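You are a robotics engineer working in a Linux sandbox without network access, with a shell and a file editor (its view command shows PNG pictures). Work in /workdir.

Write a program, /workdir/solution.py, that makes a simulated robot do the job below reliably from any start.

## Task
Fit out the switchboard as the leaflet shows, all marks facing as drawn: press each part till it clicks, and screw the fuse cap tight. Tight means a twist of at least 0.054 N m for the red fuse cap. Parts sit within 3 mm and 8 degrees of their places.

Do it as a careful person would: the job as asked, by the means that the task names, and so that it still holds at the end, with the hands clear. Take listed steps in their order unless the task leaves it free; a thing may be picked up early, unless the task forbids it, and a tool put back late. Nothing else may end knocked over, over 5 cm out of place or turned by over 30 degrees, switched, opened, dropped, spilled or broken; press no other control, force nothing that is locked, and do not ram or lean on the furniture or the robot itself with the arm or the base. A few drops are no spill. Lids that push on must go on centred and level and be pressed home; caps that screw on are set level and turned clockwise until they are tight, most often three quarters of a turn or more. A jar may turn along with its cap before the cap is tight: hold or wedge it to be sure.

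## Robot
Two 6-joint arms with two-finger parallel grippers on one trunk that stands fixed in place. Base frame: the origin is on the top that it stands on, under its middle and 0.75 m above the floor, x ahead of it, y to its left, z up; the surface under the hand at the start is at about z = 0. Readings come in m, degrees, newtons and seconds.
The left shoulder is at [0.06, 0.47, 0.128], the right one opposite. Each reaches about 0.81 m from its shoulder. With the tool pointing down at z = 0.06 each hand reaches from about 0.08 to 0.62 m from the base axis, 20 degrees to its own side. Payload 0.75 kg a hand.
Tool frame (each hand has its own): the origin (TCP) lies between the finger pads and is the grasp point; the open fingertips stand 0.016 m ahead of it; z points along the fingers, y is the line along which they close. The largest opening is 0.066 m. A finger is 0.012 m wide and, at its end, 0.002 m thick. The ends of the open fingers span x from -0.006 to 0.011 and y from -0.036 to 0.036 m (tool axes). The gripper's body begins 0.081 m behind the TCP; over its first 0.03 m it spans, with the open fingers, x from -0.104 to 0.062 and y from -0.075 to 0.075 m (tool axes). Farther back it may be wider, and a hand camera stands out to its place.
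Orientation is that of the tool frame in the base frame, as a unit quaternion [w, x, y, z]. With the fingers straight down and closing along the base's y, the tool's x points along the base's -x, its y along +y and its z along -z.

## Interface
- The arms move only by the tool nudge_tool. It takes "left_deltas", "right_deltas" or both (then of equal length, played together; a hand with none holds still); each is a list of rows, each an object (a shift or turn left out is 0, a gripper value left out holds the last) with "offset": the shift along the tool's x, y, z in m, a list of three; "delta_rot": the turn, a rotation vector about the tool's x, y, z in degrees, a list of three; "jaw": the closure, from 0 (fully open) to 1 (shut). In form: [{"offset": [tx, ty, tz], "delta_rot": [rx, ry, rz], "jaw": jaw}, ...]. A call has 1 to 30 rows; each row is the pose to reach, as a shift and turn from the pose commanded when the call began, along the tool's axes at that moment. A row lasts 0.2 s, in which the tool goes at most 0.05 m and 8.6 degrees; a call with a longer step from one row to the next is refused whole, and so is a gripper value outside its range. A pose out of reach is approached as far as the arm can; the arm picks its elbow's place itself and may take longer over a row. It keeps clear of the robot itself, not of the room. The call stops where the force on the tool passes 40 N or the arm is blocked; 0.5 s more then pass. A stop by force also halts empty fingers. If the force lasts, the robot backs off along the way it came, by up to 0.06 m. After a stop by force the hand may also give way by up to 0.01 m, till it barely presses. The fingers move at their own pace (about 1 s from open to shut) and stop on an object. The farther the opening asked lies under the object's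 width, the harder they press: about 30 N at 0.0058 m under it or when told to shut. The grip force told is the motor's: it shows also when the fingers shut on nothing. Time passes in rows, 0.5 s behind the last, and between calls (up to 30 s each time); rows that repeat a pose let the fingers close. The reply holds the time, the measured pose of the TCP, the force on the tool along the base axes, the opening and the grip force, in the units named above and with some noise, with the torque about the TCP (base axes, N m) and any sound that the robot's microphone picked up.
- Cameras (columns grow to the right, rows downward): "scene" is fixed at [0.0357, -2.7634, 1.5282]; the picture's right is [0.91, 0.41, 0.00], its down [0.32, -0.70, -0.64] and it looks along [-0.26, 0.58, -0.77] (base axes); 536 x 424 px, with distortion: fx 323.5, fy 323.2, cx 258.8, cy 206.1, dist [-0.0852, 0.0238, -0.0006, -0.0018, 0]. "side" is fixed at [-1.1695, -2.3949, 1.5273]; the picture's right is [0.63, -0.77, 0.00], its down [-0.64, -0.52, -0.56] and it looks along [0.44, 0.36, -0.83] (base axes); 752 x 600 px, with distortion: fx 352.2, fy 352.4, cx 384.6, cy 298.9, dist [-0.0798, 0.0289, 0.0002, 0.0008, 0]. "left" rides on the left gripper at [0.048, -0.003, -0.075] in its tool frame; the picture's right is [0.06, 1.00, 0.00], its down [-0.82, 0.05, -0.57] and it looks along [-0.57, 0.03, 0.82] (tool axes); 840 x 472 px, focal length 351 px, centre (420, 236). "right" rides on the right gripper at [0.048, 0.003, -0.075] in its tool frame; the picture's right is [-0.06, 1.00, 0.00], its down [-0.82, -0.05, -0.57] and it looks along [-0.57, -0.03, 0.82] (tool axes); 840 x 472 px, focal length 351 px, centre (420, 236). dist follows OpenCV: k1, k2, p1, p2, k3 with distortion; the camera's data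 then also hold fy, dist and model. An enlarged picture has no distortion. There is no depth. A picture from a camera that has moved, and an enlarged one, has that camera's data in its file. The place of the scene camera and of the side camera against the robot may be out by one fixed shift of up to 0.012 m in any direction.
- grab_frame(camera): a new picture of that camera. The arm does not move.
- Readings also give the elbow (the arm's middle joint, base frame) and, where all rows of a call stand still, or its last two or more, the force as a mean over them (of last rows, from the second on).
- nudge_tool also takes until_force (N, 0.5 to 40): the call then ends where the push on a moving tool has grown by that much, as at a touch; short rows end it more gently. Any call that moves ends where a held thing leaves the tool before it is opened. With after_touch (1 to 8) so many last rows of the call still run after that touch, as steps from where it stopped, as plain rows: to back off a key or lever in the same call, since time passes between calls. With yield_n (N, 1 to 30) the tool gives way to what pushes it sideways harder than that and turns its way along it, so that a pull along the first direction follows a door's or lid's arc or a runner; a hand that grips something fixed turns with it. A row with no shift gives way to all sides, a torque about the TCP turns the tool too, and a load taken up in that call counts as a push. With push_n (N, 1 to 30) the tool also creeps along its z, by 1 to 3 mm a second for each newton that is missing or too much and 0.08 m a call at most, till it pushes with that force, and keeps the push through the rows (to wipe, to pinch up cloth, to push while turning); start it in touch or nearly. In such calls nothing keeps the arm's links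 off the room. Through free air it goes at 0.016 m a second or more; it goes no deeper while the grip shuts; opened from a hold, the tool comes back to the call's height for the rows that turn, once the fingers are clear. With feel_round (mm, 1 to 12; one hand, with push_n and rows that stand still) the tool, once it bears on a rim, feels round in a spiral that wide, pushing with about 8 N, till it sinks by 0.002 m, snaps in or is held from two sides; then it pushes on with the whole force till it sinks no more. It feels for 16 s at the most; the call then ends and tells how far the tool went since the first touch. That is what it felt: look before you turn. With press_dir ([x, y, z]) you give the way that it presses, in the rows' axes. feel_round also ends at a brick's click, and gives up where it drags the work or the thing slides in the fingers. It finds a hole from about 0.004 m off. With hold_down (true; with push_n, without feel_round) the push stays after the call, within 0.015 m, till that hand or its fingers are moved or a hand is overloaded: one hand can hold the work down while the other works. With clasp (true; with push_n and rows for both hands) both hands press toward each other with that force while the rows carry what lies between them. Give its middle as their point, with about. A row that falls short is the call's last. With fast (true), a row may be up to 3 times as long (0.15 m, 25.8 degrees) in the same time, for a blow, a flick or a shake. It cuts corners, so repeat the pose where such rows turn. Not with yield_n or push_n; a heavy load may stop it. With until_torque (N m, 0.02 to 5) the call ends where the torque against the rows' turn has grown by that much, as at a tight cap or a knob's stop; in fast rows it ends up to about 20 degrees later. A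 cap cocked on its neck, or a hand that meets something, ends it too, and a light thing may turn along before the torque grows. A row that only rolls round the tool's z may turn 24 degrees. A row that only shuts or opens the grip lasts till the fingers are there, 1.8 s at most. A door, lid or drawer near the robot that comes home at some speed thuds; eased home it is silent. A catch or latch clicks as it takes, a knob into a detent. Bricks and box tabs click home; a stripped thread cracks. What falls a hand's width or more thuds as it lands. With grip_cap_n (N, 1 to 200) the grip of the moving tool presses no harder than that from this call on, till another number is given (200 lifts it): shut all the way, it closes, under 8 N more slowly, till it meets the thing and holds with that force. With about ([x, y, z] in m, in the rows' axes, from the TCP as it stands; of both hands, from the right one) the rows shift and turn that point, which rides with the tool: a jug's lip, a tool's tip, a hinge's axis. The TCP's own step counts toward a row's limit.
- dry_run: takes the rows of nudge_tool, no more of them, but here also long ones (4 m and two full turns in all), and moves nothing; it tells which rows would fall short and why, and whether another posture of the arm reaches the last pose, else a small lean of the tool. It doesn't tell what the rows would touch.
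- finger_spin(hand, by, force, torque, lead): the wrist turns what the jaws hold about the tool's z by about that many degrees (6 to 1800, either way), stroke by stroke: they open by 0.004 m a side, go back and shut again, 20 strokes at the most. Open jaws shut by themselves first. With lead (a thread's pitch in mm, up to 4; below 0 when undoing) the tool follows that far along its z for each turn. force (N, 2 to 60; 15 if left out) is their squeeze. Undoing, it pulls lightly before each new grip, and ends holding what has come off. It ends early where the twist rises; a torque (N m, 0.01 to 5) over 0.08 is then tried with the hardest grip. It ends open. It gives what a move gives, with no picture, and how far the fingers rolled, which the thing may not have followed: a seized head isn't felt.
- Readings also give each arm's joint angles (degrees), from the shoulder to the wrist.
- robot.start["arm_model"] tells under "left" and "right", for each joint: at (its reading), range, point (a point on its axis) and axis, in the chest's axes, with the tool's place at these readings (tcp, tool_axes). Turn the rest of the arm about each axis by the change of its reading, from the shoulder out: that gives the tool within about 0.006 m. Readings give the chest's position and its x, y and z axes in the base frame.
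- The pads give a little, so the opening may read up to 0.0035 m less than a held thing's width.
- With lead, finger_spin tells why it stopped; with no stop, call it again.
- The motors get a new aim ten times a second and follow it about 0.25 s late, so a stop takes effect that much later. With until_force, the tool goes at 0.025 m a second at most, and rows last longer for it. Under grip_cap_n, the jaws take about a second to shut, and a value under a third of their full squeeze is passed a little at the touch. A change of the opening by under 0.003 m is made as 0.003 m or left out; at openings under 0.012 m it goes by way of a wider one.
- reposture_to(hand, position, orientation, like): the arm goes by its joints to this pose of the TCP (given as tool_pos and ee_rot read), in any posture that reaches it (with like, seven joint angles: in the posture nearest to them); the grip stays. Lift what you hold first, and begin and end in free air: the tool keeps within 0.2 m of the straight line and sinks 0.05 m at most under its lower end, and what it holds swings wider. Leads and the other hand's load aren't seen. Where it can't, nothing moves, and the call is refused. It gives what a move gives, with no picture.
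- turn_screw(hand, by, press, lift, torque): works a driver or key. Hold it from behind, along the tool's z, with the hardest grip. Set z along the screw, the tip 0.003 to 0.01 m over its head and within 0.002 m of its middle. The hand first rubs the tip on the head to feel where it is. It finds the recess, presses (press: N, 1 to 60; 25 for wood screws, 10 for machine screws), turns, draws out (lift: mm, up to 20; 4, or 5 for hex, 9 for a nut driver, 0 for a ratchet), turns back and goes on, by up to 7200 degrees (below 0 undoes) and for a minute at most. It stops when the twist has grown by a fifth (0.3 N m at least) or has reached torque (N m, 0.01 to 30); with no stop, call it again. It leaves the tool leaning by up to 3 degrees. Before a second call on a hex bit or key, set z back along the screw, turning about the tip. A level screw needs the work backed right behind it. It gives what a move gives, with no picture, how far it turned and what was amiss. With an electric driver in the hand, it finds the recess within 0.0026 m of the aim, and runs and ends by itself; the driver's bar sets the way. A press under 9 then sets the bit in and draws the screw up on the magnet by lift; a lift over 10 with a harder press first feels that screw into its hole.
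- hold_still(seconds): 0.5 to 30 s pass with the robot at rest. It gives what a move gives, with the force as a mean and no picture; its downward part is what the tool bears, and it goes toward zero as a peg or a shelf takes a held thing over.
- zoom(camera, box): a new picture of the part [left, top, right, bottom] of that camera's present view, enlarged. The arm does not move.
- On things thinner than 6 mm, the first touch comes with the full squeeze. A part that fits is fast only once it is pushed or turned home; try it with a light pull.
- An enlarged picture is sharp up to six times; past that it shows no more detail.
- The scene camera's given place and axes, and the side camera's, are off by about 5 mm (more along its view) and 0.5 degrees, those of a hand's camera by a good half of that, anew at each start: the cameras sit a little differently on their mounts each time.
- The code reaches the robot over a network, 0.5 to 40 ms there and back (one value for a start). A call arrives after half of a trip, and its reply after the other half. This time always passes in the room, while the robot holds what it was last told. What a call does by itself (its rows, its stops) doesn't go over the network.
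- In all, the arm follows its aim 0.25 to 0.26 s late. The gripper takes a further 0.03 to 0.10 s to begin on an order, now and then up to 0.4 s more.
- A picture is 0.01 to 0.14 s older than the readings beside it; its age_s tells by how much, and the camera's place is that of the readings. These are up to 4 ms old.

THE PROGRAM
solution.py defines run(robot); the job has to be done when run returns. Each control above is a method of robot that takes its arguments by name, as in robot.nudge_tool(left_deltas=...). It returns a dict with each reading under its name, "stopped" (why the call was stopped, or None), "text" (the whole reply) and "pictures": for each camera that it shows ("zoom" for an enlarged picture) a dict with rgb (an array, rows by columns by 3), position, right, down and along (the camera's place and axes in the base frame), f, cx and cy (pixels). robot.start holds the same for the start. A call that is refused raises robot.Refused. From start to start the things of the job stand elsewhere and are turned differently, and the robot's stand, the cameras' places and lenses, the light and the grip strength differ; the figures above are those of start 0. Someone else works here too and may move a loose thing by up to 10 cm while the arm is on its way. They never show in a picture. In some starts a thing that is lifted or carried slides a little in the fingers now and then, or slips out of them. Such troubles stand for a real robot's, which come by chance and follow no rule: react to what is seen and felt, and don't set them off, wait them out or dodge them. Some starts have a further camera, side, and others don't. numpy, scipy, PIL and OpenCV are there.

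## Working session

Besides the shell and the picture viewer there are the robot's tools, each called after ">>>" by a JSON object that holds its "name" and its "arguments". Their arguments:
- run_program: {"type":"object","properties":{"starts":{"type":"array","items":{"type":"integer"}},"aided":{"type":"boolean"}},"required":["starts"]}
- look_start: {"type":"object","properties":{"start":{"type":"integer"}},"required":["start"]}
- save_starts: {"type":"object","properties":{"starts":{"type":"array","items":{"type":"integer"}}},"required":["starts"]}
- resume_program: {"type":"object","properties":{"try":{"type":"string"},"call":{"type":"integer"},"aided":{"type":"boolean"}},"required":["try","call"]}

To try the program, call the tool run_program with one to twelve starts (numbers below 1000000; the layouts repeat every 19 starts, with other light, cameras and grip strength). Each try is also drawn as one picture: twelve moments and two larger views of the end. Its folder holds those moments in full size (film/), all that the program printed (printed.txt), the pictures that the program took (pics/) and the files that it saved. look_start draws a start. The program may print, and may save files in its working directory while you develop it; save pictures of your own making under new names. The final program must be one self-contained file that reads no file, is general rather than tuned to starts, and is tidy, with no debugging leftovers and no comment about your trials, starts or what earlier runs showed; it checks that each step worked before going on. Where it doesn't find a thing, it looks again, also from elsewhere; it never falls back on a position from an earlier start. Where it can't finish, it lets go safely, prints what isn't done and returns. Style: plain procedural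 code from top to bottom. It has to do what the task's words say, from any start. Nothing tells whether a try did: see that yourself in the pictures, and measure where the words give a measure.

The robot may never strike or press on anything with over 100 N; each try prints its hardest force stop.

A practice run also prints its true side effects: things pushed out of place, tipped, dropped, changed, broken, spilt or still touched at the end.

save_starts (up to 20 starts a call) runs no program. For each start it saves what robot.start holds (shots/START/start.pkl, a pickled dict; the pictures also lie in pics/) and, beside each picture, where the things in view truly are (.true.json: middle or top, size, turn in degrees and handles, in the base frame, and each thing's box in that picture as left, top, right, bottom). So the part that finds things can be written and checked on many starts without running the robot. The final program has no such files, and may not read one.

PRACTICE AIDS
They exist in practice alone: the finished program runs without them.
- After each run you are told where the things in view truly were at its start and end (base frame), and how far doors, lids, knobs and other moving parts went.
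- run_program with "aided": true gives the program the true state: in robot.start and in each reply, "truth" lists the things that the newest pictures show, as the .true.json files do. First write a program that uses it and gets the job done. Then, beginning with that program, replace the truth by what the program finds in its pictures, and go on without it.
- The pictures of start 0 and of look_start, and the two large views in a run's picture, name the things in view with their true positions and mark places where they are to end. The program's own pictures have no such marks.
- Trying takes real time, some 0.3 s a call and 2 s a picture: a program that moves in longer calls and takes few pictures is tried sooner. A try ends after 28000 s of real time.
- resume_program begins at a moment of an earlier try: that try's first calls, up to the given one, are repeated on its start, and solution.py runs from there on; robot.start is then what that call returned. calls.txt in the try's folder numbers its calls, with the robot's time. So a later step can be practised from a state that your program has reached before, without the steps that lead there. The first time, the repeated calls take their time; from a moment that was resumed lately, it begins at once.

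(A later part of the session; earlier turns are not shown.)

>>> {"name": "run_program", "arguments": {"starts": [42,49,45,3]}}

```text
start 42: the program ran to its end; ended at 902 s after 476 calls; force stops 0; side effects: none; picture: runs/021_start42/film.png
truly, at the start (base frame, m): ceramic fuse link middle [0.264, 0.185, 0.028], turned -90.0 degrees; white switch middle [0.498, -0.311, 0.023], turned -173.0 degrees; white switch middle [0.312, -0.157, 0.023], turned -147.0 degrees; white switch middle [0.277, -0.346, 0.023], turned -94.0 degrees; white switch middle [0.184, -0.102, 0.015], turned 168.0 degrees; white switch middle [0.48, 0.016, 0.023], turned -12.0 degrees; white switch middle [0.37, -0.218, 0.023], turned -6.0 degrees; fan regulator middle [0.454, 0.135, 0.032], turned 170.0 degrees; orange pilot lamp middle [0.306, -0.427, 0.023], turned -64.0 degrees; black fuse holder middle [0.447, -0.391, 0.023], turned 6.0 degrees; grey blank middle [0.241, -0.207, 0.023], turned 2.0 degrees; green bell push middle [0.543, -0.399, 0.016], turned 16.0 degrees; blue charging port middle [0.231, -0.281, 0.023], turned 38.0 degrees; red switch middle [0.381, -0.146, 0.023], turned 160.0 degrees; three-pin outlet middle [0.465, -0.052, 0.027], turned -79.0 degrees; gold cover frame middle [0.394, 0.295, 0.03], turned -90.0 degrees
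truly, at the end (base frame, m): white switch middle [0.498, -0.311, 0.023], turned -173.0 degrees; white switch middle [0.312, -0.157, 0.023], turned -147.0 degrees; white switch middle [0.278, -0.346, 0.023], turned -94.0 degrees; white switch middle [0.184, -0.102, 0.015], turned 169.0 degrees; white switch middle [0.48, 0.017, 0.023], turned -12.0 degrees; white switch middle [0.37, -0.218, 0.023], turned -6.0 degrees; fan regulator middle [0.373, -0.057, 0.058], turned -90.0 degrees; orange pilot lamp middle [0.306, -0.427, 0.023], turned -63.0 degrees; black fuse holder middle [0.296, 0.067, 0.057], turned -92.0 degrees; grey blank middle [0.241, -0.206, 0.023], turned 2.0 degrees; green bell push middle [0.543, -0.399, 0.016], turned 16.0 degrees; blue charging port middle [0.231, -0.281, 0.023], turned 38.0 degrees; red switch middle [0.381, -0.145, 0.023], turned 160.0 degrees; three-pin outlet middle [0.465, -0.052, 0.027], turned -79.0 degrees; gold cover frame middle [0.394, 0.295, 0.03], turned -90.0 degrees; red fuse cap middle [0.296, 0.067, 0.08], turned -128.0 degrees
All parts are fitted and the fuse cap is tight.

start 49: the program crashed; ended at 1109 s after 576 calls; force stops 0; side effects: none; picture: runs/021_start49/film.png
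truly, at the start (base frame, m): white switch middle [0.236, -0.19, 0.023], turned -144.0 degrees; white switch middle [0.531, -0.136, 0.018], turned 16.0 degrees; white switch middle [0.348, -0.277, 0.023], turned 86.0 degrees; white switch middle [0.486, -0.016, 0.023], turned -98.0 degrees; white switch middle [0.354, -0.361, 0.015], turned -70.0 degrees; fan regulator middle [0.47, 0.169, 0.032], turned -170.0 degrees; orange pilot lamp middle [0.208, -0.037, 0.023], turned 59.0 degrees; black fuse holder middle [0.496, -0.251, 0.023], turned 1.0 degrees; grey blank middle [0.288, -0.287, 0.023], turned -36.0 degrees; green bell push middle [0.427, -0.362, 0.016], turned -109.0 degrees; blue charging port middle [0.317, -0.172, 0.023], turned -132.0 degrees; red switch middle [0.388, -0.089, 0.023], turned -144.0 degrees; three-pin outlet middle [0.465, 0.079, 0.027], turned -82.0 degrees; gold cover frame middle [0.394, 0.395, 0.03], turned -90.0 degrees; red fuse cap middle [0.158, 0.083, 0.01], turned 107.0 degrees; blue regulator knob middle [0.205, 0.197, 0.02], turned -38.0 degrees
truly, at the end (base frame, m): white switch middle [0.235, -0.19, 0.023], turned -144.0 degrees; white switch middle [0.531, -0.136, 0.017], turned 17.0 degrees; white switch middle [0.347, -0.277, 0.023], turned 86.0 degrees; white switch middle [0.486, -0.016, 0.023], turned -98.0 degrees; white switch middle [0.354, -0.361, 0.015], turned -70.0 degrees; fan regulator middle [0.356, 0.032, 0.078], turned -100.0 degrees; orange pilot lamp middle [0.208, -0.037, 0.023], turned 57.0 degrees; black fuse holder middle [0.3, 0.167, 0.077], turned -101.0 degrees; grey blank middle [0.288, -0.287, 0.023], turned -36.0 degrees; green bell push middle [0.427, -0.362, 0.016], turned -109.0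 degrees; red switch middle [0.387, -0.089, 0.023], turned -144.0 degrees; three-pin outlet middle [0.465, 0.079, 0.027], turned -82.0 degrees; gold cover frame middle [0.394, 0.395, 0.03], turned -90.0 degrees; red fuse cap middle [0.3, 0.167, 0.1], turned -6.0 degrees; blue regulator knob middle [0.356, 0.032, 0.096], turned -97.0 degrees; switchboard leaflet middle [0.63, 0.114, 0.133], turned -90.0 degrees
  r = _umath_linalg.det(a, signature=signature)
Traceback (most recent call last):
  File "solution.py", line 1715, in run
    try: _run(robot)
         ~~~~^^^^^^^
  File "solution.py", line 1678, in run
    while done < len(STEPS) and install(*STEPS[done]):
                                ~~~~~~~^^^^^^^^^^^^^^
  File "solution.py", line 1649, in install
    part = find(name, slack)
  File "solution.py", line 1629, in find
    search_bench(slack + 0.07 * (sweep + 1))
    ~~~~~~~~~~~~^^^^^^^^^^^^^^^^^^^^^^^^^^^^
  File "solution.py", line 1123, in search_bench
    search([np.array([x, y, 20.0]) for k, y in rows for x in (-150, -30, 90, 200)[::(-1) ** k]], slack)
    ~~~~~~^^^^^^^^^^^^^^^^^^^^^^^^^^^^^^^^^^^^^^^^^^^^^^^^^^^^^^^^^^^^^^^^^^^^^^^^^^^^^^^^^^^^^^^^^^^^^
  File "solution.py", line 1111, in search
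    view = look_at(last, 160, 100, 0.3 * aside - UP)
  File "solution.py", line 1000, in look_at
    travel(arm, q, OPEN)
    ~~~~~~^^^^^^^^^^^^^^
  File "solution.py", line 663, in travel
    back_off(arm, shift(z=30) @ tool_pose(arm))
    ~~~~~~~~^^^^^^^^^^^^^^^^^^^^^^^^^^^^^^^^^^^
  File "solution.py", line 680, in back_off
    move_straight(arm, T)
    ~~~~~~~~~~~~~^^^^^^^^
  File "solution.py", line 669, in move_straight
    path = joints_for(arm, np.array([moved(start, difference(T, start) * s) for s in np.linspace(0, 1, 12)]))
                                                  ~~~~~~~~~~^^^^^^^^^^
  File "solution.py", line 69, in difference
    turn = Rotation.from_matrix(A[..., :3, :3] @ np.swapaxes(B[..., :3, :3], -1, -2))
  File "scipy/spatial/transform/_rotation.pyx", line 1159, in scipy.spatial.transform._rotation.Rotation.from_matrix
numpy.linalg.LinAlgError: SVD did not converge

start 45: the program ran to its end; ended at 886 s after 464 calls; force stops 0; side effects: none; picture: runs/021_start45/film.png
truly, at the start (base frame, m): ceramic fuse link middle [0.264, 0.185, 0.028], turned -90.0 degrees; white switch middle [0.219, -0.121, 0.023], turned -30.0 degrees; white switch middle [0.315, -0.279, 0.023], turned 24.0 degrees; white switch middle [0.212, -0.252, 0.023], turned 145.0 degrees; white switch middle [0.287, -0.356, 0.023], turned 88.0 degrees; white switch middle [0.461, -0.163, 0.023], turned -17.0 degrees; white switch middle [0.229, -0.356, 0.023], turned -82.0 degrees; fan regulator middle [0.459, 0.134, 0.032], turned 112.0 degrees; orange pilot lamp middle [0.213, -0.024, 0.023], turned 105.0 degrees; black fuse holder middle [0.402, -0.358, 0.023], turned -116.0 degrees; grey blank middle [0.471, -0.41, 0.023], turned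 33.0 degrees; green bell push middle [0.271, -0.41, 0.023], turned -163.0 degrees; blue charging port middle [0.473, -0.261, 0.023], turned -171.0 degrees; red switch middle [0.345, -0.206, 0.023], turned -172.0 degrees; three-pin outlet middle [0.479, -0.04, 0.027], turned -3.0 degrees; gold cover frame middle [0.394, 0.295, 0.03], turned -90.0 degrees
truly, at the end (base frame, m): white switch middle [0.218, -0.12, 0.023], turned -30.0 degrees; white switch middle [0.314, -0.278, 0.023], turned 24.0 degrees; white switch middle [0.21, -0.251, 0.023], turned 145.0 degrees; white switch middle [0.286, -0.355, 0.023], turned 88.0 degrees; white switch middle [0.46, -0.162, 0.023], turned -17.0 degrees; white switch middle [0.228, -0.355, 0.023], turned -82.0 degrees; fan regulator middle [0.372, -0.056, 0.058], turned -90.0 degrees; orange pilot lamp middle [0.212, -0.023, 0.023], turned 105.0 degrees; black fuse holder middle [0.294, 0.068, 0.057], turned 88.0 degrees; grey blank middle [0.47, -0.409, 0.023], turned 33.0 degrees; green bell push middle [0.27, -0.409, 0.023], turned -163.0 degrees; blue charging port middle [0.472, -0.26, 0.023], turned -171.0 degrees; red switch middle [0.344, -0.205, 0.023], turned -172.0 degrees; three-pin outlet middle [0.478, -0.039, 0.027], turned -3.0 degrees; gold cover frame middle [0.393, 0.296, 0.03], turned -90.0 degrees; red fuse cap middle [0.294, 0.068, 0.08], turned -142.0 degrees
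All parts are fitted and the fuse cap is tight.

start 3: the program ran to its end; ended at 844 s after 425 calls; force stops 0; side effects: none; picture: runs/021_start3/film.png
truly, at the start (base frame, m): ceramic fuse link middle [0.264, 0.285, 0.028], turned -90.0 degrees; white switch middle [0.354, -0.288, 0.023], turned -107.0 degrees; white switch middle [0.24, -0.046, 0.023], turned 179.0 degrees; white switch middle [0.511, -0.192, 0.023], turned -12.0 degrees; white switch middle [0.343, -0.124, 0.023], turned -130.0 degrees; white switch middle [0.408, -0.08, 0.023], turned -164.0 degrees; white switch middle [0.454, -0.136, 0.023], turned 19.0 degrees; fan regulator middle [0.455, 0.123, 0.032], turned -90.0 degrees; black fuse holder middle [0.381, -0.176, 0.023], turned 89.0 degrees; green bell push middle [0.287, -0.274, 0.023], turned 97.0 degrees; blue charging port middle [0.505, -0.272, 0.023], turned 95.0 degrees; red switch middle [0.332, -0.055, 0.023], turned 1.0 degrees; three-pin outlet middle [0.465, 0.001, 0.027], turned 179.0 degrees; gold cover frame middle [0.394, 0.395, 0.03], turned -90.0 degrees; blue regulator knob middle [0.193, 0.181, 0.014], turned 39.0 degrees; teak switchboard case middle [0.334, 0.11, 0.034], turned -90.0 degrees
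truly, at the end (base frame, m): white switch middle [0.354, -0.288, 0.023], turned -107.0 degrees; white switch middle [0.24, -0.046, 0.023], turned 179.0 degrees; white switch middle [0.511, -0.192, 0.023], turned -12.0 degrees; white switch middle [0.343, -0.124, 0.023], turned -130.0 degrees; white switch middle [0.408, -0.08, 0.023], turned -164.0 degrees; white switch middle [0.454, -0.136, 0.023], turned 19.0 degrees; fan regulator middle [0.373, 0.042, 0.058], turned -90.0 degrees; black fuse holder middle [0.296, 0.166, 0.057], turned 90.0 degrees; green bell push middle [0.287, -0.274, 0.023], turned 97.0 degrees; blue charging port middle [0.505, -0.272, 0.023], turned 95.0 degrees; red switch middle [0.332, -0.055, 0.023], turned 1.0 degrees; three-pin outlet middle [0.479, -0.05, 0.027], turned 180.0 degrees; gold cover frame middle [0.394, 0.395, 0.03], turned -90.0 degrees; red fuse cap middle [0.208, 0.291, 0.021], turned -125.0 degrees; blue regulator knob middle [0.193, 0.181, 0.014], turned 39.0 degrees
Not done: fuse link, fuse cap, knob
```

```bash
cd /workdir && for s in 42 45 49; do echo "== $s"; sed -n '/==== knob/,$p' runs/021_start$s/notes.txt | grep -E ' K |!!|tips|pressed|down|hover|in hand' | sed 's/nudge_tool None//; s/the left tool went since the first touch//' | cut -c1-150 | head -62; done
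```

```text
== 42
337 664 in hand [ 0.2  0.   0.2 -0.3 -1.1  0.1] 0.78 #378
345 673 K hover (0, 0) [-0.1 -0.2 12.9] [ 1.6 -0.1  0.4] [-60.7  47.8  40.2   2.6  78.5 163. ]
346 675 K down [-0.   0.3  3. ] [-3.7  6.  -2.4]
347 677 K press5 [ 0.7 -0.1  1.5] [-3.2  6.1  4. ]
348 677 K p5 #391
349 694    !!  [': [0.0003, 0.0021, -0.0004]']
349 694 K felt [1.  1.8 0.9] [-11.4   5.    9.8] 2
350 694 K felt #394
355 700 in hand [-0.2  0.  -0.  -0.4 -1.1  0.7] 0.75 #400
359 704 K hover (0.7, 0.7) [ 0.9  0.7 12.7] [-1.   2.  -0.6] [-60.8  46.5  42.8   3.5  76.5 161.8]
360 706 K down [0.4 0.5 1.8] [-1.8  3.4 -1.7]
361 708 K press5 [ 0.7 -0.4  1.4] [-0.1  1.5  5.4]
362 708 K p5 #409
363 726    !!  [': [-0.0003, 0.0019, -0.0006]']
363 726 K felt [0.4 1.8 0.5] [ -0.5 -14.2  10. ] 2
364 726 K felt #412
369 732 in hand [ 0.4  0.1  0.  -0.6  0.4  1. ] 0.72 #418
378 742 K hover (-1.5, 0) [-1.1 -1.3 10.6] [ 2.6 -5.9  2.5] [-61.2  46.8  42.6   4.1  76.5 160.1]
379 743 K down [-0.7 -0.9  7.4] [ 0.2  1.3 -0.5]
380 745 K press5 [-0.6 -0.8  7.2] [0.  0.2 5.3]
381 745 K p5 #432
382 752    !! nudge_tool stopped in row 5 (left hand): it sank and bears again, or is held from two sides; the commanded pose is now th [': [0.0009, 0
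382 752 K felt [ 0.1 -0.5  1.1] [-0.4  3.5  1.7] 2
383 752 K felt #435
388 757 in hand [-1.5  0.3 -0.2 -0.9 -6.1  2.3] 0.80 #441
397 767 K hover (0, -1.5) [ 0.3 -0.8 11.4] [ 2.3 -4.3 -0.5] [-62.2  41.4  53.8   7.8  65.9 155.5]
398 769 K down [-0.2 -0.   1.9] [-3.1  5.3 -0.7]
399 771 K press5 [ 0.5 -1.   0.9] [-1.4  3.4  6.5]
400 771 K p5 #455
401 788    !!  [': [0.0008, 0.0018, -0.0008]']
401 788 K felt [ 1.2  0.5 -0.2] [-7.5  5.1 10.9] 2
402 788 K felt #458
407 794 in hand [ 0.4 -0.6  0.   0.6  0.8  3.9] 0.77 #464
416 804 K hover (1.5, -1.5) [ 1.8 -0.6 10.6] [-0.6 -0.4 -1.4] [-61.8  42.3  52.1   7.   67.3 152.1]
417 806 K down [ 1.5 -0.8  7.7] [-2.4  3.6  3.1]
418 808 K press5 [ 1.5 -0.9  7.6] [0.2 0.8 8.3]
419 808 K p5 #478
420 814    !! nudge_tool stopped in row 5 (left hand): it sank and bears again, or is held from two sides; the commanded pose is now th [': [-0.0013, 
420 814 K felt [ 0.4 -0.2  1. ] [-1.5  4.   1.7] 2
421 814 K felt #481
426 820 in hand [-0.7 -0.1 -0.7  0.2 -5.6  1.5] 0.87 #487
432 826 K hover (-1, 2.5) [-0.8  2.9 11.5] [ 2.8 -3.1 -0.8] [-62.6  36.8  63.4  10.3  56.6 147.3]
433 828 K down [-0.   0.8  6.7] [-0.5 -1.2  2.1]
434 830 K press5 [ 0.4 -0.5  1. ] [-1.7  1.2  9.7]
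435 830 K p5 #498
436 847    !!  [': [0.0006, 0.0013, -0.0007]']
436 847 K felt [ 1.   1.  -0.1] [-6.7  2.3  9.7] 2
437 847 K felt #501
442 853 in hand [-0.3 -0.  -0.  -0.4 -2.3  0.6] 0.87 #507
451 863 hover [0.7 0.6 0. ] [ 1.3  1.2 -1.9] [-63.2  36.2  65.   12.8  54.1 144.8]
452 865 down [-0.  -0.1  1.3] [ 1.4 -2.3  4.2]
453 867 K press5 [-0.  -0.1  1.2] [0.8 0.  6.8]
458 871 K set [ 0.2 -0.6  1.3 -1.2 -1.  -2.6] 0.75 #525
467 884 tips [0.1 0.5 2.4] [ 4.1 -3.9  2.3]
468 887 pressed [ 4.5 -6.7  0.4] [-3.7  6.3 31.8] 1
473 892 K end [ 0.2 -0.3  0.2  0.1  1.3 -1.2] 0.63 #541
== 45
320 643 in hand [ 0.2 -0.2  0.2  0.2 -1.1 -0. ] 0.78 #357
329 653 K hover (0, 0) [ 0.4  0.3 13.2] [ 1.7 -2.2 -0.7] [-59.2  46.7  42.1  -0.4  77.7 163.9]
330 655 K down [ 0.4 -0.1  2.1] [ 3.7 -5.4  0.9]
331 657 K press5 [ 0.5 -0.2  1.4] [ 1.  -1.3  6.4]
332 657 K p5 #371
333 674    !!  [': [-0.0006, 0.0021, -0.0007]']
333 674 K felt [-0.   1.4  0.2] [-3.9 -5.2  7.6] 2
334 674 K felt #374
339 680 in hand [-0.   0.1 -0.1 -0.4 -1.2  0.4] 0.83 #380
347 689 K hover (0.7, 0.7) [ 1.2  0.8 12.3] [ 4.3 -7.5  1.8] [-59.4  45.2  45.3   0.4  74.9 163. ]
348 691 K down [ 0.1 -0.1  1.4] [ 2.7 -6.3  4. ]
349 693 K press5 [ 0.2 -0.1  1.2] [ 1.7 -3.8  8.6]
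350 693 K p5 #393
351 710    !!  [': [0.0004, 0.0014, -0.0007]']
351 710 K felt [1.1 1.3 0.3] [-3.5 -1.6 14.3] 2
352 710 K felt #396
357 716 in hand [-0.9 -0.1  0.  -0.2 -3.8  1.2] 0.80 #402
364 724 K hover (-1.5, 0) [-1.2 -0.2 11.5] [ 4.4 -8.5 -0.2] [-60.1  41.1  53.6   2.   67.3 160.4]
365 725 K down [-0.1 -0.2  4.4] [ 2.6 -5.1  2.4]
366 728 K press5 [ 0.4 -0.4  0.9] [-1.8  2.8  4.7]
367 728 K p5 #414
368 745    !!  [': [-0.0008, -0.0003, -0.001]']
368 745 K felt [-0.4 -0.8  0.3] [4.8 2.8 8.2] 2
369 745 K felt #417
374 751 in hand [ 1.1 -0.5  0.3  1.2 -0.1  5.5] 0.81 #423
383 761 K hover (0, -1.5) [ 0.3 -2.2 11.2] [ 4.5 -7.7  1.8] [-59.8  40.8  54.4   0.9  66.3 155.8]
384 762 K down [ 0.6 -1.   7.4] [-0.1 -0.1  2.5]
385 765 K press5 [ 0.6 -1.1  7.3] [-0.3 -0.3  6.3]
386 765 K p5 #437
387 770    !! nudge_tool stopped in row 5 (left hand): it sank and bears again, or is held from two sides; the commanded pose is now th [': [-0.0002, 
387 770 K felt [ 0.6 -0.   1. ] [-0.5  2.8  0.6] 2
388 770 K felt #440
393 776 in hand [-0.4 -0.1 -0.3  0.1 -2.8  1. ] 0.89 #446
402 786 K hover (1.5, -1.5) [ 0.8 -1.4 10.8] [ 0.3  1.2 -1.9] [-60.   38.7  58.8   2.   61.7 154. ]
403 787 K down [ 1.1 -1.9  7.7] [-0.4  0.2  5.1]
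404 790 K press5 [ 1.1 -2.   7.6] [-2.6  3.3  7.1]
405 790 K p5 #460
406 795    !! nudge_tool stopped in row 5 (left hand): it sank and bears again, or is held from two sides; the commanded pose is now th [': [-0.0005, 
406 795 K felt [0.6 0.3 1.1] [-3.4  4.7  0.3] 2
407 795 K felt #463
412 801 in hand [ 0.1  0.2  2.2 -0.5  2.2 -0.1] 0.74 #469
420 810 K hover (-1, 2.5) [-0.6  2.4 11.8] [ 2.9 -4.5  0.6] [-59.9  38.9  57.3   1.5  64.9 154.5]
421 812 K down [-0.2  1.9  6.8] [-1.4  2.2  0.8]
422 814 K press5 [ 1.4 -0.5  3.1] [ 2.7 -2.6  2.2]
423 814 K p5 #482
424 831    !!  [': [0.0014, -0.0008, 0.0]']
424 831 K felt [ 2.9 -1.4 -1.7] [-4.4 -1.3 12.2] 2
425 831 K felt #485
430 837 in hand [ 0.1 -0.1 -2.1 -0.3 -2.5  1.7] 0.89 #491
439 847 hover [-0.6 -1.1 -0.6] [ 3.9 -6.2 -0.7] [-60.5  38.3  59.5   3.1  61.3 151.3]
440 849 down [ 0.5 -0.1  1.8] [ 2.4 -3.9  0.5]
441 851 K press5 [ 0.9 -0.5  1.3] [-0.2 -0.6  5.6]
446 856 K set [-0.1 -0.1  0.9  0.4 -1.3 -1.8] 0.83 #509
455 868 tips [0.6 0.3 2.3] [ 2.8 -5.1  0.8]
456 871 pressed [ 4.  -6.   0.3] [-4.5  8.8 30.3] 1
461 876 K end [-0.4  0.2 -0.7  2.4  3.1 -0.1] 0.76 #525
== 49
302 610 in hand [-0.4  0.   0.4 -0.4 -1.8  1. ] 0.71 #338
311 620 K hover (0, 0) [-0.1  1.  12.9] [-4.2  5.1 -2.2] [-53.7  40.3  53.1  -0.3  88.7  21.9]
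312 622 K down [ 0.3 -0.3  6.4] [ 1.6 -2.9  5.1]
313 624 K press5 [ 0.3 -0.3  6.3] [ 2.  -3.1  5.6]
314 624 K p5 #352
315 629    !! nudge_tool stopped in row 5 (left hand): it sank and bears again, or is held from two sides; the commanded pose is now th [': [-0.0004, 
315 629 K felt [ 0.1 -0.2  0.8] [-1.   0.2  3.2] 2
316 629 K felt #355
321 635 in hand [ 0.1 -0.   0.1  0.   0.7  0.7] 0.71 #361
330 645 K hover (0.7, 0.7) [ 0.7 -0.2 12.4] [ 2.3 -3.5  0.4] [-53.6  39.5  54.7  -0.5  86.9  21.3]
331 647 K down [ 0.3 -0.2  2.9] [-1.9  2.9 -0.4]
332 649 K press5 [ 0.4 -0.2  0.6] [-1.7  1.3  5.4]
333 649 K p5 #375
334 666    !!  [': [-0.0012, 0.0008, -0.0002]']
334 666 K felt [-0.8  0.6  0.4] [ 2.8  0.7 11.7] 2
335 666 K felt #378
340 672 in hand [-0.1 -0.   0.1 -0.  -0.2  0. ] 0.72 #384
349 682 K hover (-1.5, 0) [-1.2  0.4 11.5] [0.2 1.  0. ] [-53.8  39.3  55.2  -0.4  87.   21.3]
350 684 K down [-0.3 -0.5  3.7] [ 2.1 -0.7  0.3]
351 686 K press5 [-0.2 -0.6  0.5] [ 0.7 -1.2  6.7]
352 686 K p5 #398
353 703    !!  [': [-0.0008, 0.0011, -0.0001]']
353 703 K felt [-0.6  0.5  0.2] [ 8.  -5.5 10.2] 2
354 703 K felt #401
359 708 in hand [-0.8  0.  -0.2 -0.  -3.3  0.1] 0.79 #407
364 714 K hover (0, -1.5) [ 0.2 -1.1 12.5] [-4.1  7.  -2.4] [-54.1  43.1  48.4   0.5  93.3  21. ]
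365 716 K down [ 0.1 -1.4  7.3] [ 3.6 -5.9  7.4]
366 718 K press5 [ 0.1 -1.4  7.3] [ 2.5 -4.3  6.6]
367 718 K p5 #417
368 723    !! nudge_tool stopped in row 5 (left hand): it sank and bears again, or is held from two sides; the commanded pose is now th [': [-0.0004, 
368 723 K felt [-0.3 -0.8  1.3] [-0.9  2.   2.1] 2
369 723 K felt #420
374 729 in hand [ 1.3 -0.   0.3 -0.   8.1  1.1] 0.72 #426
383 739 K hover (1.5, -1.5) [ 2.  -0.9 12. ] [0.3 0.7 0.1] [-53.   35.7  61.4  -2.   79.9  21.1]
384 741 K down [ 2.  -1.5  7.5] [-2.2  4.4  3.5]
385 743 K press5 [ 2.  -1.6  7.5] [-0.9  1.6  7. ]
386 743 K p5 #440
387 750    !! nudge_tool stopped in row 5 (left hand): it sank and bears again, or is held from two sides; the commanded pose is now th [': [-0.0019, 
387 750 K felt [ 0.4 -0.7  0.2] [-0.9  0.6  3.3] 2
388 750 K felt #443
393 756 in hand [ 1.6 -0.1 -0.9  1.9  9.9 -1.9] 0.78 #449
402 766 K hover (-1, 2.5) [-2.  3. 13.] [-1.5  1.2 -0.7] [-52.3  26.9  77.4  -4.3  62.9  24.6]
403 768 K down [-0.2  1.8  7.9] [-1.3  1.5  1.4]
404 770 K press5 [ 0.  -0.2  1.1] [-0.4 -1.1  7.4]
405 770 K p5 #463
406 785    !! nudge_tool stopped in row 5 (left hand): it sank and bears again, or is held from two sides; the commanded pose is now th [': [0.0, -0.0
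406 785 K felt [-0.1 -0.4 -0.5] [-1.1  0.7 -1.1] 3
407 785 K felt #466
412 791 in hand [-0.6 -0.1  0.4  0.1 -3.6 -2.6] 0.79 #472
419 799 hover [1.  1.  3.3] [-0.6  1.5  8.4] [-52.8  29.5  72.   -2.4  68.6  25.5]
422 802 in hand [-0.5 -0.2  0.5  0.7 -4.4 -3.2] 0.78 #484
424 804 hover [-0.8  1.   7.2] [-1.8  0.8  9.9] [-54.   32.2  66.4   0.1  75.5  26. ]
427 808 in hand [-0.9  0.2 -0.1 -2.5 -9.4  0.4] 0.80 #491
430 811 hover [-1.5  0.9  7.2] [-3.5  3.8  7.3] [-54.8  41.2  50.5   1.9  91.9  25.8]
433 814 in hand [-1.1  0.2 -0.7 -1.5 -9.2  0.4] 0.78 #499
435 817    !! nudge_tool stopped in row 8 (left hand): the held thing left the tool; the commanded pose is now the measured one ['heard: thud']
435 817    !! dropped knob [-77.5  36.6 138.6]
464 873    !! searching bench for knob
516 980    !! searching bench for knob
575 1108    !! travel fell short [ 0.3  2.3 -4.7  0.1  2.5 -0.1]
576 1109    !! CRASH Traceback (most recent call last):
```

```bash
cd /workdir && sed -n '/==== fuse link/,$p' runs/021_start3/notes.txt | grep -v ' clue ' | cut -c1-150 | head -30; grep -h -E 'turned|twist' runs/021_start4*/notes.txt | cut -c1-150; grep -n 'link' runs/021_start3/notes.txt | head
```

```text
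225 443 checkpoint ==== fuse link
225 443 plan fuse link left 6 20.00 True
227 456 review fuse link [-70.6 175.4  28. ] t0 d0.2 0.57 [] #257
229 460 at grasp [ 0.2 -0.6 -1.3] [ 3.  -2.4 -1.1]
230 461 gripped 4.90 32.50
233 466 in hand [ 7.4 -0.8  0.  -0.3  0.4 -0.2] 0.71 #264
234 466 case [ 0.3 -0.1 -0.1  0.1  0.1  0. ] 0.74 #266
242 475 hover [ 0.5 -0.9  0.1] [ 1.7 -1.8  0.3] [-52.6  11.   98.1   2.4  72.3   6.9]
243 478 down [ 1.5 -1.8  8.7] [ 0.5 -0.4  4.3]
244 480 pushed [ 1.5 -1.8  8.7] [ 0.5 -0.7  5.7]
249 485 link [-0.   0.4  0.1 -1.  -0.6  0. ] 0.30 #282
249 485 plan fuse link left 6 20.00 True
251 495 review nothing [-37.   54.4  83.5] #285
251 495 search near [-37.   54.4  83.5]
257 502    !! searching bench for fuse link
291 549    !! searching bench for fuse link
325 610 found cover [ 59.5 285.3  26. ] 0.64
327 624 found fuse cap [-126.2  181.1   21.6] t90 d0.9 0.59 [] #362
329 629 found knob [-141.4   70.6   15.2] t37 d2.7 0.66 [] #365
331 634 found white switch [ -93.8 -155.9   22.4] t84 d0.2 0.78 [72] #368
333 638 found lamp [-146.9 -202.5   10.4] t85 d1.7 0.76 [77] #371
335 643 found red switch [  -1.6 -165.1   22.3] t84 d2.9 0.67 [12] #374
338 656 found white switch [   9.1 -234.8   22.5] t84 d1.2 0.70 [64] #378
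340 661 found white switch [  74.5 -190.    22.5] t84 d1.5 0.76 [62] #381
342 664 found white switch [ 120.7 -246.7   22.4] t85 d1.5 0.63 [10] #384
344 668 found white switch [ 177.2 -301.8   22.5] t83 d7.4 0.52 [15] #387
346 672 found charging port [ 171.8 -382.    22.6] t85 d4.3 0.59 [296] #390
348 677 found white switch [  20.8 -397.9   22.5] t84 d0.8 0.64 [47] #393
350 681 found bell push [ -46.4 -384.3   22.5] t84 d1.6 0.71 [60] #396
352 685 found blank [ -77.7 -430.2   22.5] t84 d4.2 0.56 [12] #399
293 563 turned 143.68  [14.  9.  7.] [-0.3  0.1  1.4] 18.50 95.55
305 594 turned 144.02  [ -2. -17.   2.] [-0.3 -0.4 -1.9] 18.20 94.61
315 622 turned 143.68  [ -8. -16.  17.] [-0.9  2.3 -0.1] 18.00 95.21
323 639 turned -144.35 stopped in row 3 (le [  6.   4. -18.] [ 0.8 -0.8  1.8] 18.50 96.29
325 641 twist -124.23 [ 4.  4. 22.] [-0.3 -0.2 -0.3] 18.50
279 546 turned 144.36  [20. 11.  5.] [ 1.5 -2.8  2. ] 18.20 94.76
289 574 turned 143.81  [4. 4. 8.] [ 0.8 -0.9  0.4] 18.50 94.26
298 600 turned 144.05  [ 4. -2. 23.] [ 1.3 -2.2  0.5] 18.20 94.53
307 618 turned -132.86 stopped in row 4 (le [ 10.  11. -18.] [ 1.7 -2.9  1.7] 17.90 94.97
309 621 twist -112.23 [-2. -5. 26.] [-1.2  1.4  0.3] 18.50
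268 524 turned 143.38  [19.  9.  9.] [ 1.2 -1.5  1.5] 18.40 96.50
277 554 turned 143.47  [-1. -5.  5.] [ 1.9 -1.3 -0.5] 18.10 95.69
290 588 turned 130.99 stopped in row 11 (l [  0.  -8. -17.] [-0.1 -0.3  0.5] 18.20 96.59
292 590 twist 149.56 [ -8. -12.  21.] [-2.4  0.9  0.5] 18.40
3:88 157 found fuse link [-70.6 175.2  28. ] t0 d4.9 0.55 [] #88
53:225 443 checkpoint ==== fuse link
54:225 443 plan fuse link left 6 20.00 True
55:227 456 review fuse link [-70.6 175.4  28. ] t0 d0.2 0.57 [] #257
63:249 485 link [-0.   0.4  0.1 -1.  -0.6  0. ] 0.30 #282
64:249 485 plan fuse link left 6 20.00 True
67:257 502    !! searching bench for fuse link
68:291 549    !! searching bench for fuse link
85:356 695    !! searching bench for fuse link
```

```bash
cd /workdir && python3 dev/show.py 021_start3 257 264 282 285 full; cp v/a.jpg v/b.jpg;  python3 dev/show.py 021_start3 264 282 full raw; python3 - <<'E'
import cv2,numpy as np
cv2.imwrite('/workdir/v/a.jpg',np.vstack([cv2.imread('/workdir/v/b.jpg'),cv2.imread('/workdir/v/a.jpg')]))
E
python3 dev/hist.py 021_start3 228 248 | cut -c1-170; grep -h -A12 '==== fuse link' runs/02[01]_start{38,4?}/notes.txt | grep -E 'in hand|down|pushed| link \['
```

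```text
228 458.5 nudge l 6 at [-71.9 176.1  61.7] q [-43.  -6. 128.   3.  60.   4.] lag [ 0.1 -0.2 -0.1 -0.  -0.2  0.3] F [ 1.  0. -0.] w 20.2  
229 460.5 nudge l 7 at [-70.4 174.8  36.7] q [-43.  -3. 130.   3.  54.   4.] lag [ 0.1 -0.4  0.1 -0.   0.1  0.2] F [ 3. -2. -1.] w 20.2  
230 461.4 nudge l 1 at [-70.8 175.1  36.8] q [-43.  -3. 130.   3.  54.   4.] lag [ 0.1 -0.4  0.2 -0.1 -0.2  0.3] F [ 0. -0.  1.] w 4.9  
231 463.3 nudge l 7 at [-70.6 174.2  82.3] q [-43.  -8. 126.   3.  64.   4.] lag [ 0.1  0.   0.1  0.   0.1 -0. ] F [-2.  0.  0.] w 5.0  
232 465.5 nudge l 8 at [-39.1  57.2 117.7] q [-53.   9.  98.   3.  76.   7.] lag [-0.  -0.2 -0.1  0.  -0.  -0.1] F [-0.  1. -1.] w 5.0  
233 view 
234 view 
235 467.5 nudge l 6 at [-34.2  49.9 101.6] q [-53.  11.  98.   2.  72.   7.] lag [ 0.1 -0.2  0.  -0.   0.1 -0.1] F [ 1. -2.  0.] w 5.0  
236 468.6 nudge l 3 at [-34.7  50.9 101.7] q [-53.  11.  98.   2.  73.   7.] lag [ 0.1 -0.2 -0.1 -0.1 -0.   0. ] F [ 2. -4. -0.] w 5.0  
237 469.7 nudge l 3 at [-34.6  49.7 102.8] q [-53.  11.  98.   2.  73.   7.] lag [ 0.1 -0.2  0.1  0.1 -0.   0. ] F [ 1. -0. -0.] w 5.0  
238 470.9 nudge l 3 at [-35.   50.4 101.9] q [-53.  11.  98.   2.  73.   7.] lag [ 0.1 -0.2 -0.1  0.1  0.  -0.1] F [ 0. -1.  0.] w 5.0  
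239 472.0 nudge l 3 at [-34.7  50.8 102.4] q [-53.  11.  98.   2.  73.   7.] lag [ 0.1 -0.2 -0.   0.1 -0.1 -0.2] F [-0. -0. -2.] w 5.0  
240 473.2 nudge l 3 at [-34.2  51.1 102.6] q [-53.  11.  98.   3.  73.   7.] lag [ 0.1 -0.2 -0.  -0.2 -0.2  0. ] F [ 0. -0. -1.] w 5.0  
241 474.3 nudge l 3 at [-34.7  50.9 102.7] q [-53.  11.  98.   2.  73.   7.] lag [ 0.1 -0.1 -0.1 -0.2 -0.2  0. ] F [-1.  1. -2.] w 5.0  
242 475.4 nudge l 3 at [-33.7  49.4 102.9] q [-53.  11.  98.   2.  72.   7.] lag [ 0.1 -0.1 -0.  -0.1  0.2  0. ] F [ 2. -2.  0.] w 5.0  
243 477.6 nudge l 8 at [-32.7  48.5  92.4] q [-53.  12.  99.   2.  70.   7.] lag [ 0.   0.3  0.5 -0.1 -0.2  0.1] F [ 0. -0.  4.] w 5.0  
244 480.1 nudge l 10 at [-32.7  48.5  92.4] q [-53.  12.  99.   3.  70.   7.] lag [ 0.1  0.4  0.4 -0.2 -0.   0.1] F [ 0. -1.  6.] w 5.0 {'push_n': 5, 'press_dir': [0.0110
245 481.0 nudge l 1 at [-32.8  48.8  91.4] q [-53.  12.  99.   2.  70.   7.] lag [ 0.   0.3  0.3 -0.1  0.   0. ] F [ 0. -0.  2.] w 14.0  
246 482.3 nudge l 4 at [-34.7  50.  125.7] q [-53.  10.  94.   2.  78.   7.] lag [-0.2 -0.8 -0.5 -0.1  0.4  0.1] F [-1. -0. -3.] w 14.0  
247 483.1 repos l 0 at [-34.2  50.2 126.2] q [-53.  10.  94.   2.  78.   7.] lag [-0.1  0.1  0.  -0.   0.  -0. ] F [ 0. -1.  0.] w 14.0 {'like': [52.7, 10.4, 0.0, 94.3, -
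248 484.6 nudge l 5 at [-32.1  49.  136.8] q [-53.   9.  94.   3.  78.   7.] lag [-0.  -0.1  0.  -0.2  0.1 -0.1] F [ 0. -1. -0.] w 14.0  
827 1548 review fuse link [-69.8 175.9  28. ] t0 d1.0 0.58 [] #940
835 1568 in hand [-0.7 -0.2 -0.1  0.  -0.7  0.1] 0.73 #949
841 1576 down [-0.2  1.1  4.9] [-0.1  0.7  0.1]
842 1579 pushed [ 0.8 -0.2 -3.2] [-0.5  1.2  7.6]
847 1584 link [-0.8  1.5  2.2 -0.8 -0.6  0. ] 0.57 #963
803 1586 review fuse link [-69.5 175.   27.9] t0 d0.9 0.48 [] #912
809 1595 in hand [-0.1 -0.2 -0.  -0.5 -3.1  0. ] 0.65 #919
812 1600 down [-0.2  0.2  5.1] [-0.1 -0.2  0.5]
813 1602 pushed [-0.1 -0.7 -2.8] [0.  0.1 6.2]
818 1607 link [-0.5  0.5 -0.7  1.   2.3  0. ] 0.51 #930
827 1604 review fuse link [-70.4 175.2  28. ] t0 d0.5 0.48 [] #934
834 1614 in hand [-0.4  0.1 -0.  -1.1 -1.3  0. ] 0.71 #942
838 1619 down [-0.3 -0.3  3.2] [ 0.4 -1.1 -2. ]
839 1622 pushed [ 0.5 -0.8 -3. ] [-0.4 -0.1  5. ]
844 1627 link [-0.3 -0.1 -0.4  0.1  1.5  0. ] 0.51 #954
229 441 review fuse link [-70.1 175.2  28. ] t0 d0.6 0.49 [] #257
237 461 in hand [ 0.7  0.1 -2.  -0.6 -1.8  0.1] 0.71 #266
241 466 down [ 0.2 -0.4  5.4] [-0.5  1.9 -2.8]
242 468 pushed [ 0.9 -0.7 -0.9] [0.8 1.4 5.2]
247 473 link [-0.3  0.4  0.4  0.7  0.9 -0. ] 0.52 #278
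223 452 review fuse link [-70.2 175.   28. ] t0 d0.3 0.52 [] #250
230 462 in hand [-0.1 -0.1 -0.  -1.2 -0.8 -0. ] 0.69 #258
240 474 down [-0.5  0.4  4.7] [-1.9  2.9 -1. ]
241 476 pushed [ 0.2 -0.4 -3. ] [-0.2  1.5  7.6]
246 481 link [-0.1  0.2 -0.4 -1.4 -1.8  0. ] 0.49 #276
208 410 review fuse link [-70.1 175.4  28. ] t0 d0.9 0.52 [] #232
215 420 in hand [-0.3 -0.2 -0.   0.4  0.1  0.1] 0.69 #240
223 430 down [0.1 0.7 3. ] [ 1.6 -0.3 -1.1]
224 432 pushed [ 0.8 -0.6 -3.2] [-0.4  0.9  5.4]
229 437 link [ 0.   0.4  0.8 -1.3 -1.7 -0.1] 0.58 #256
```

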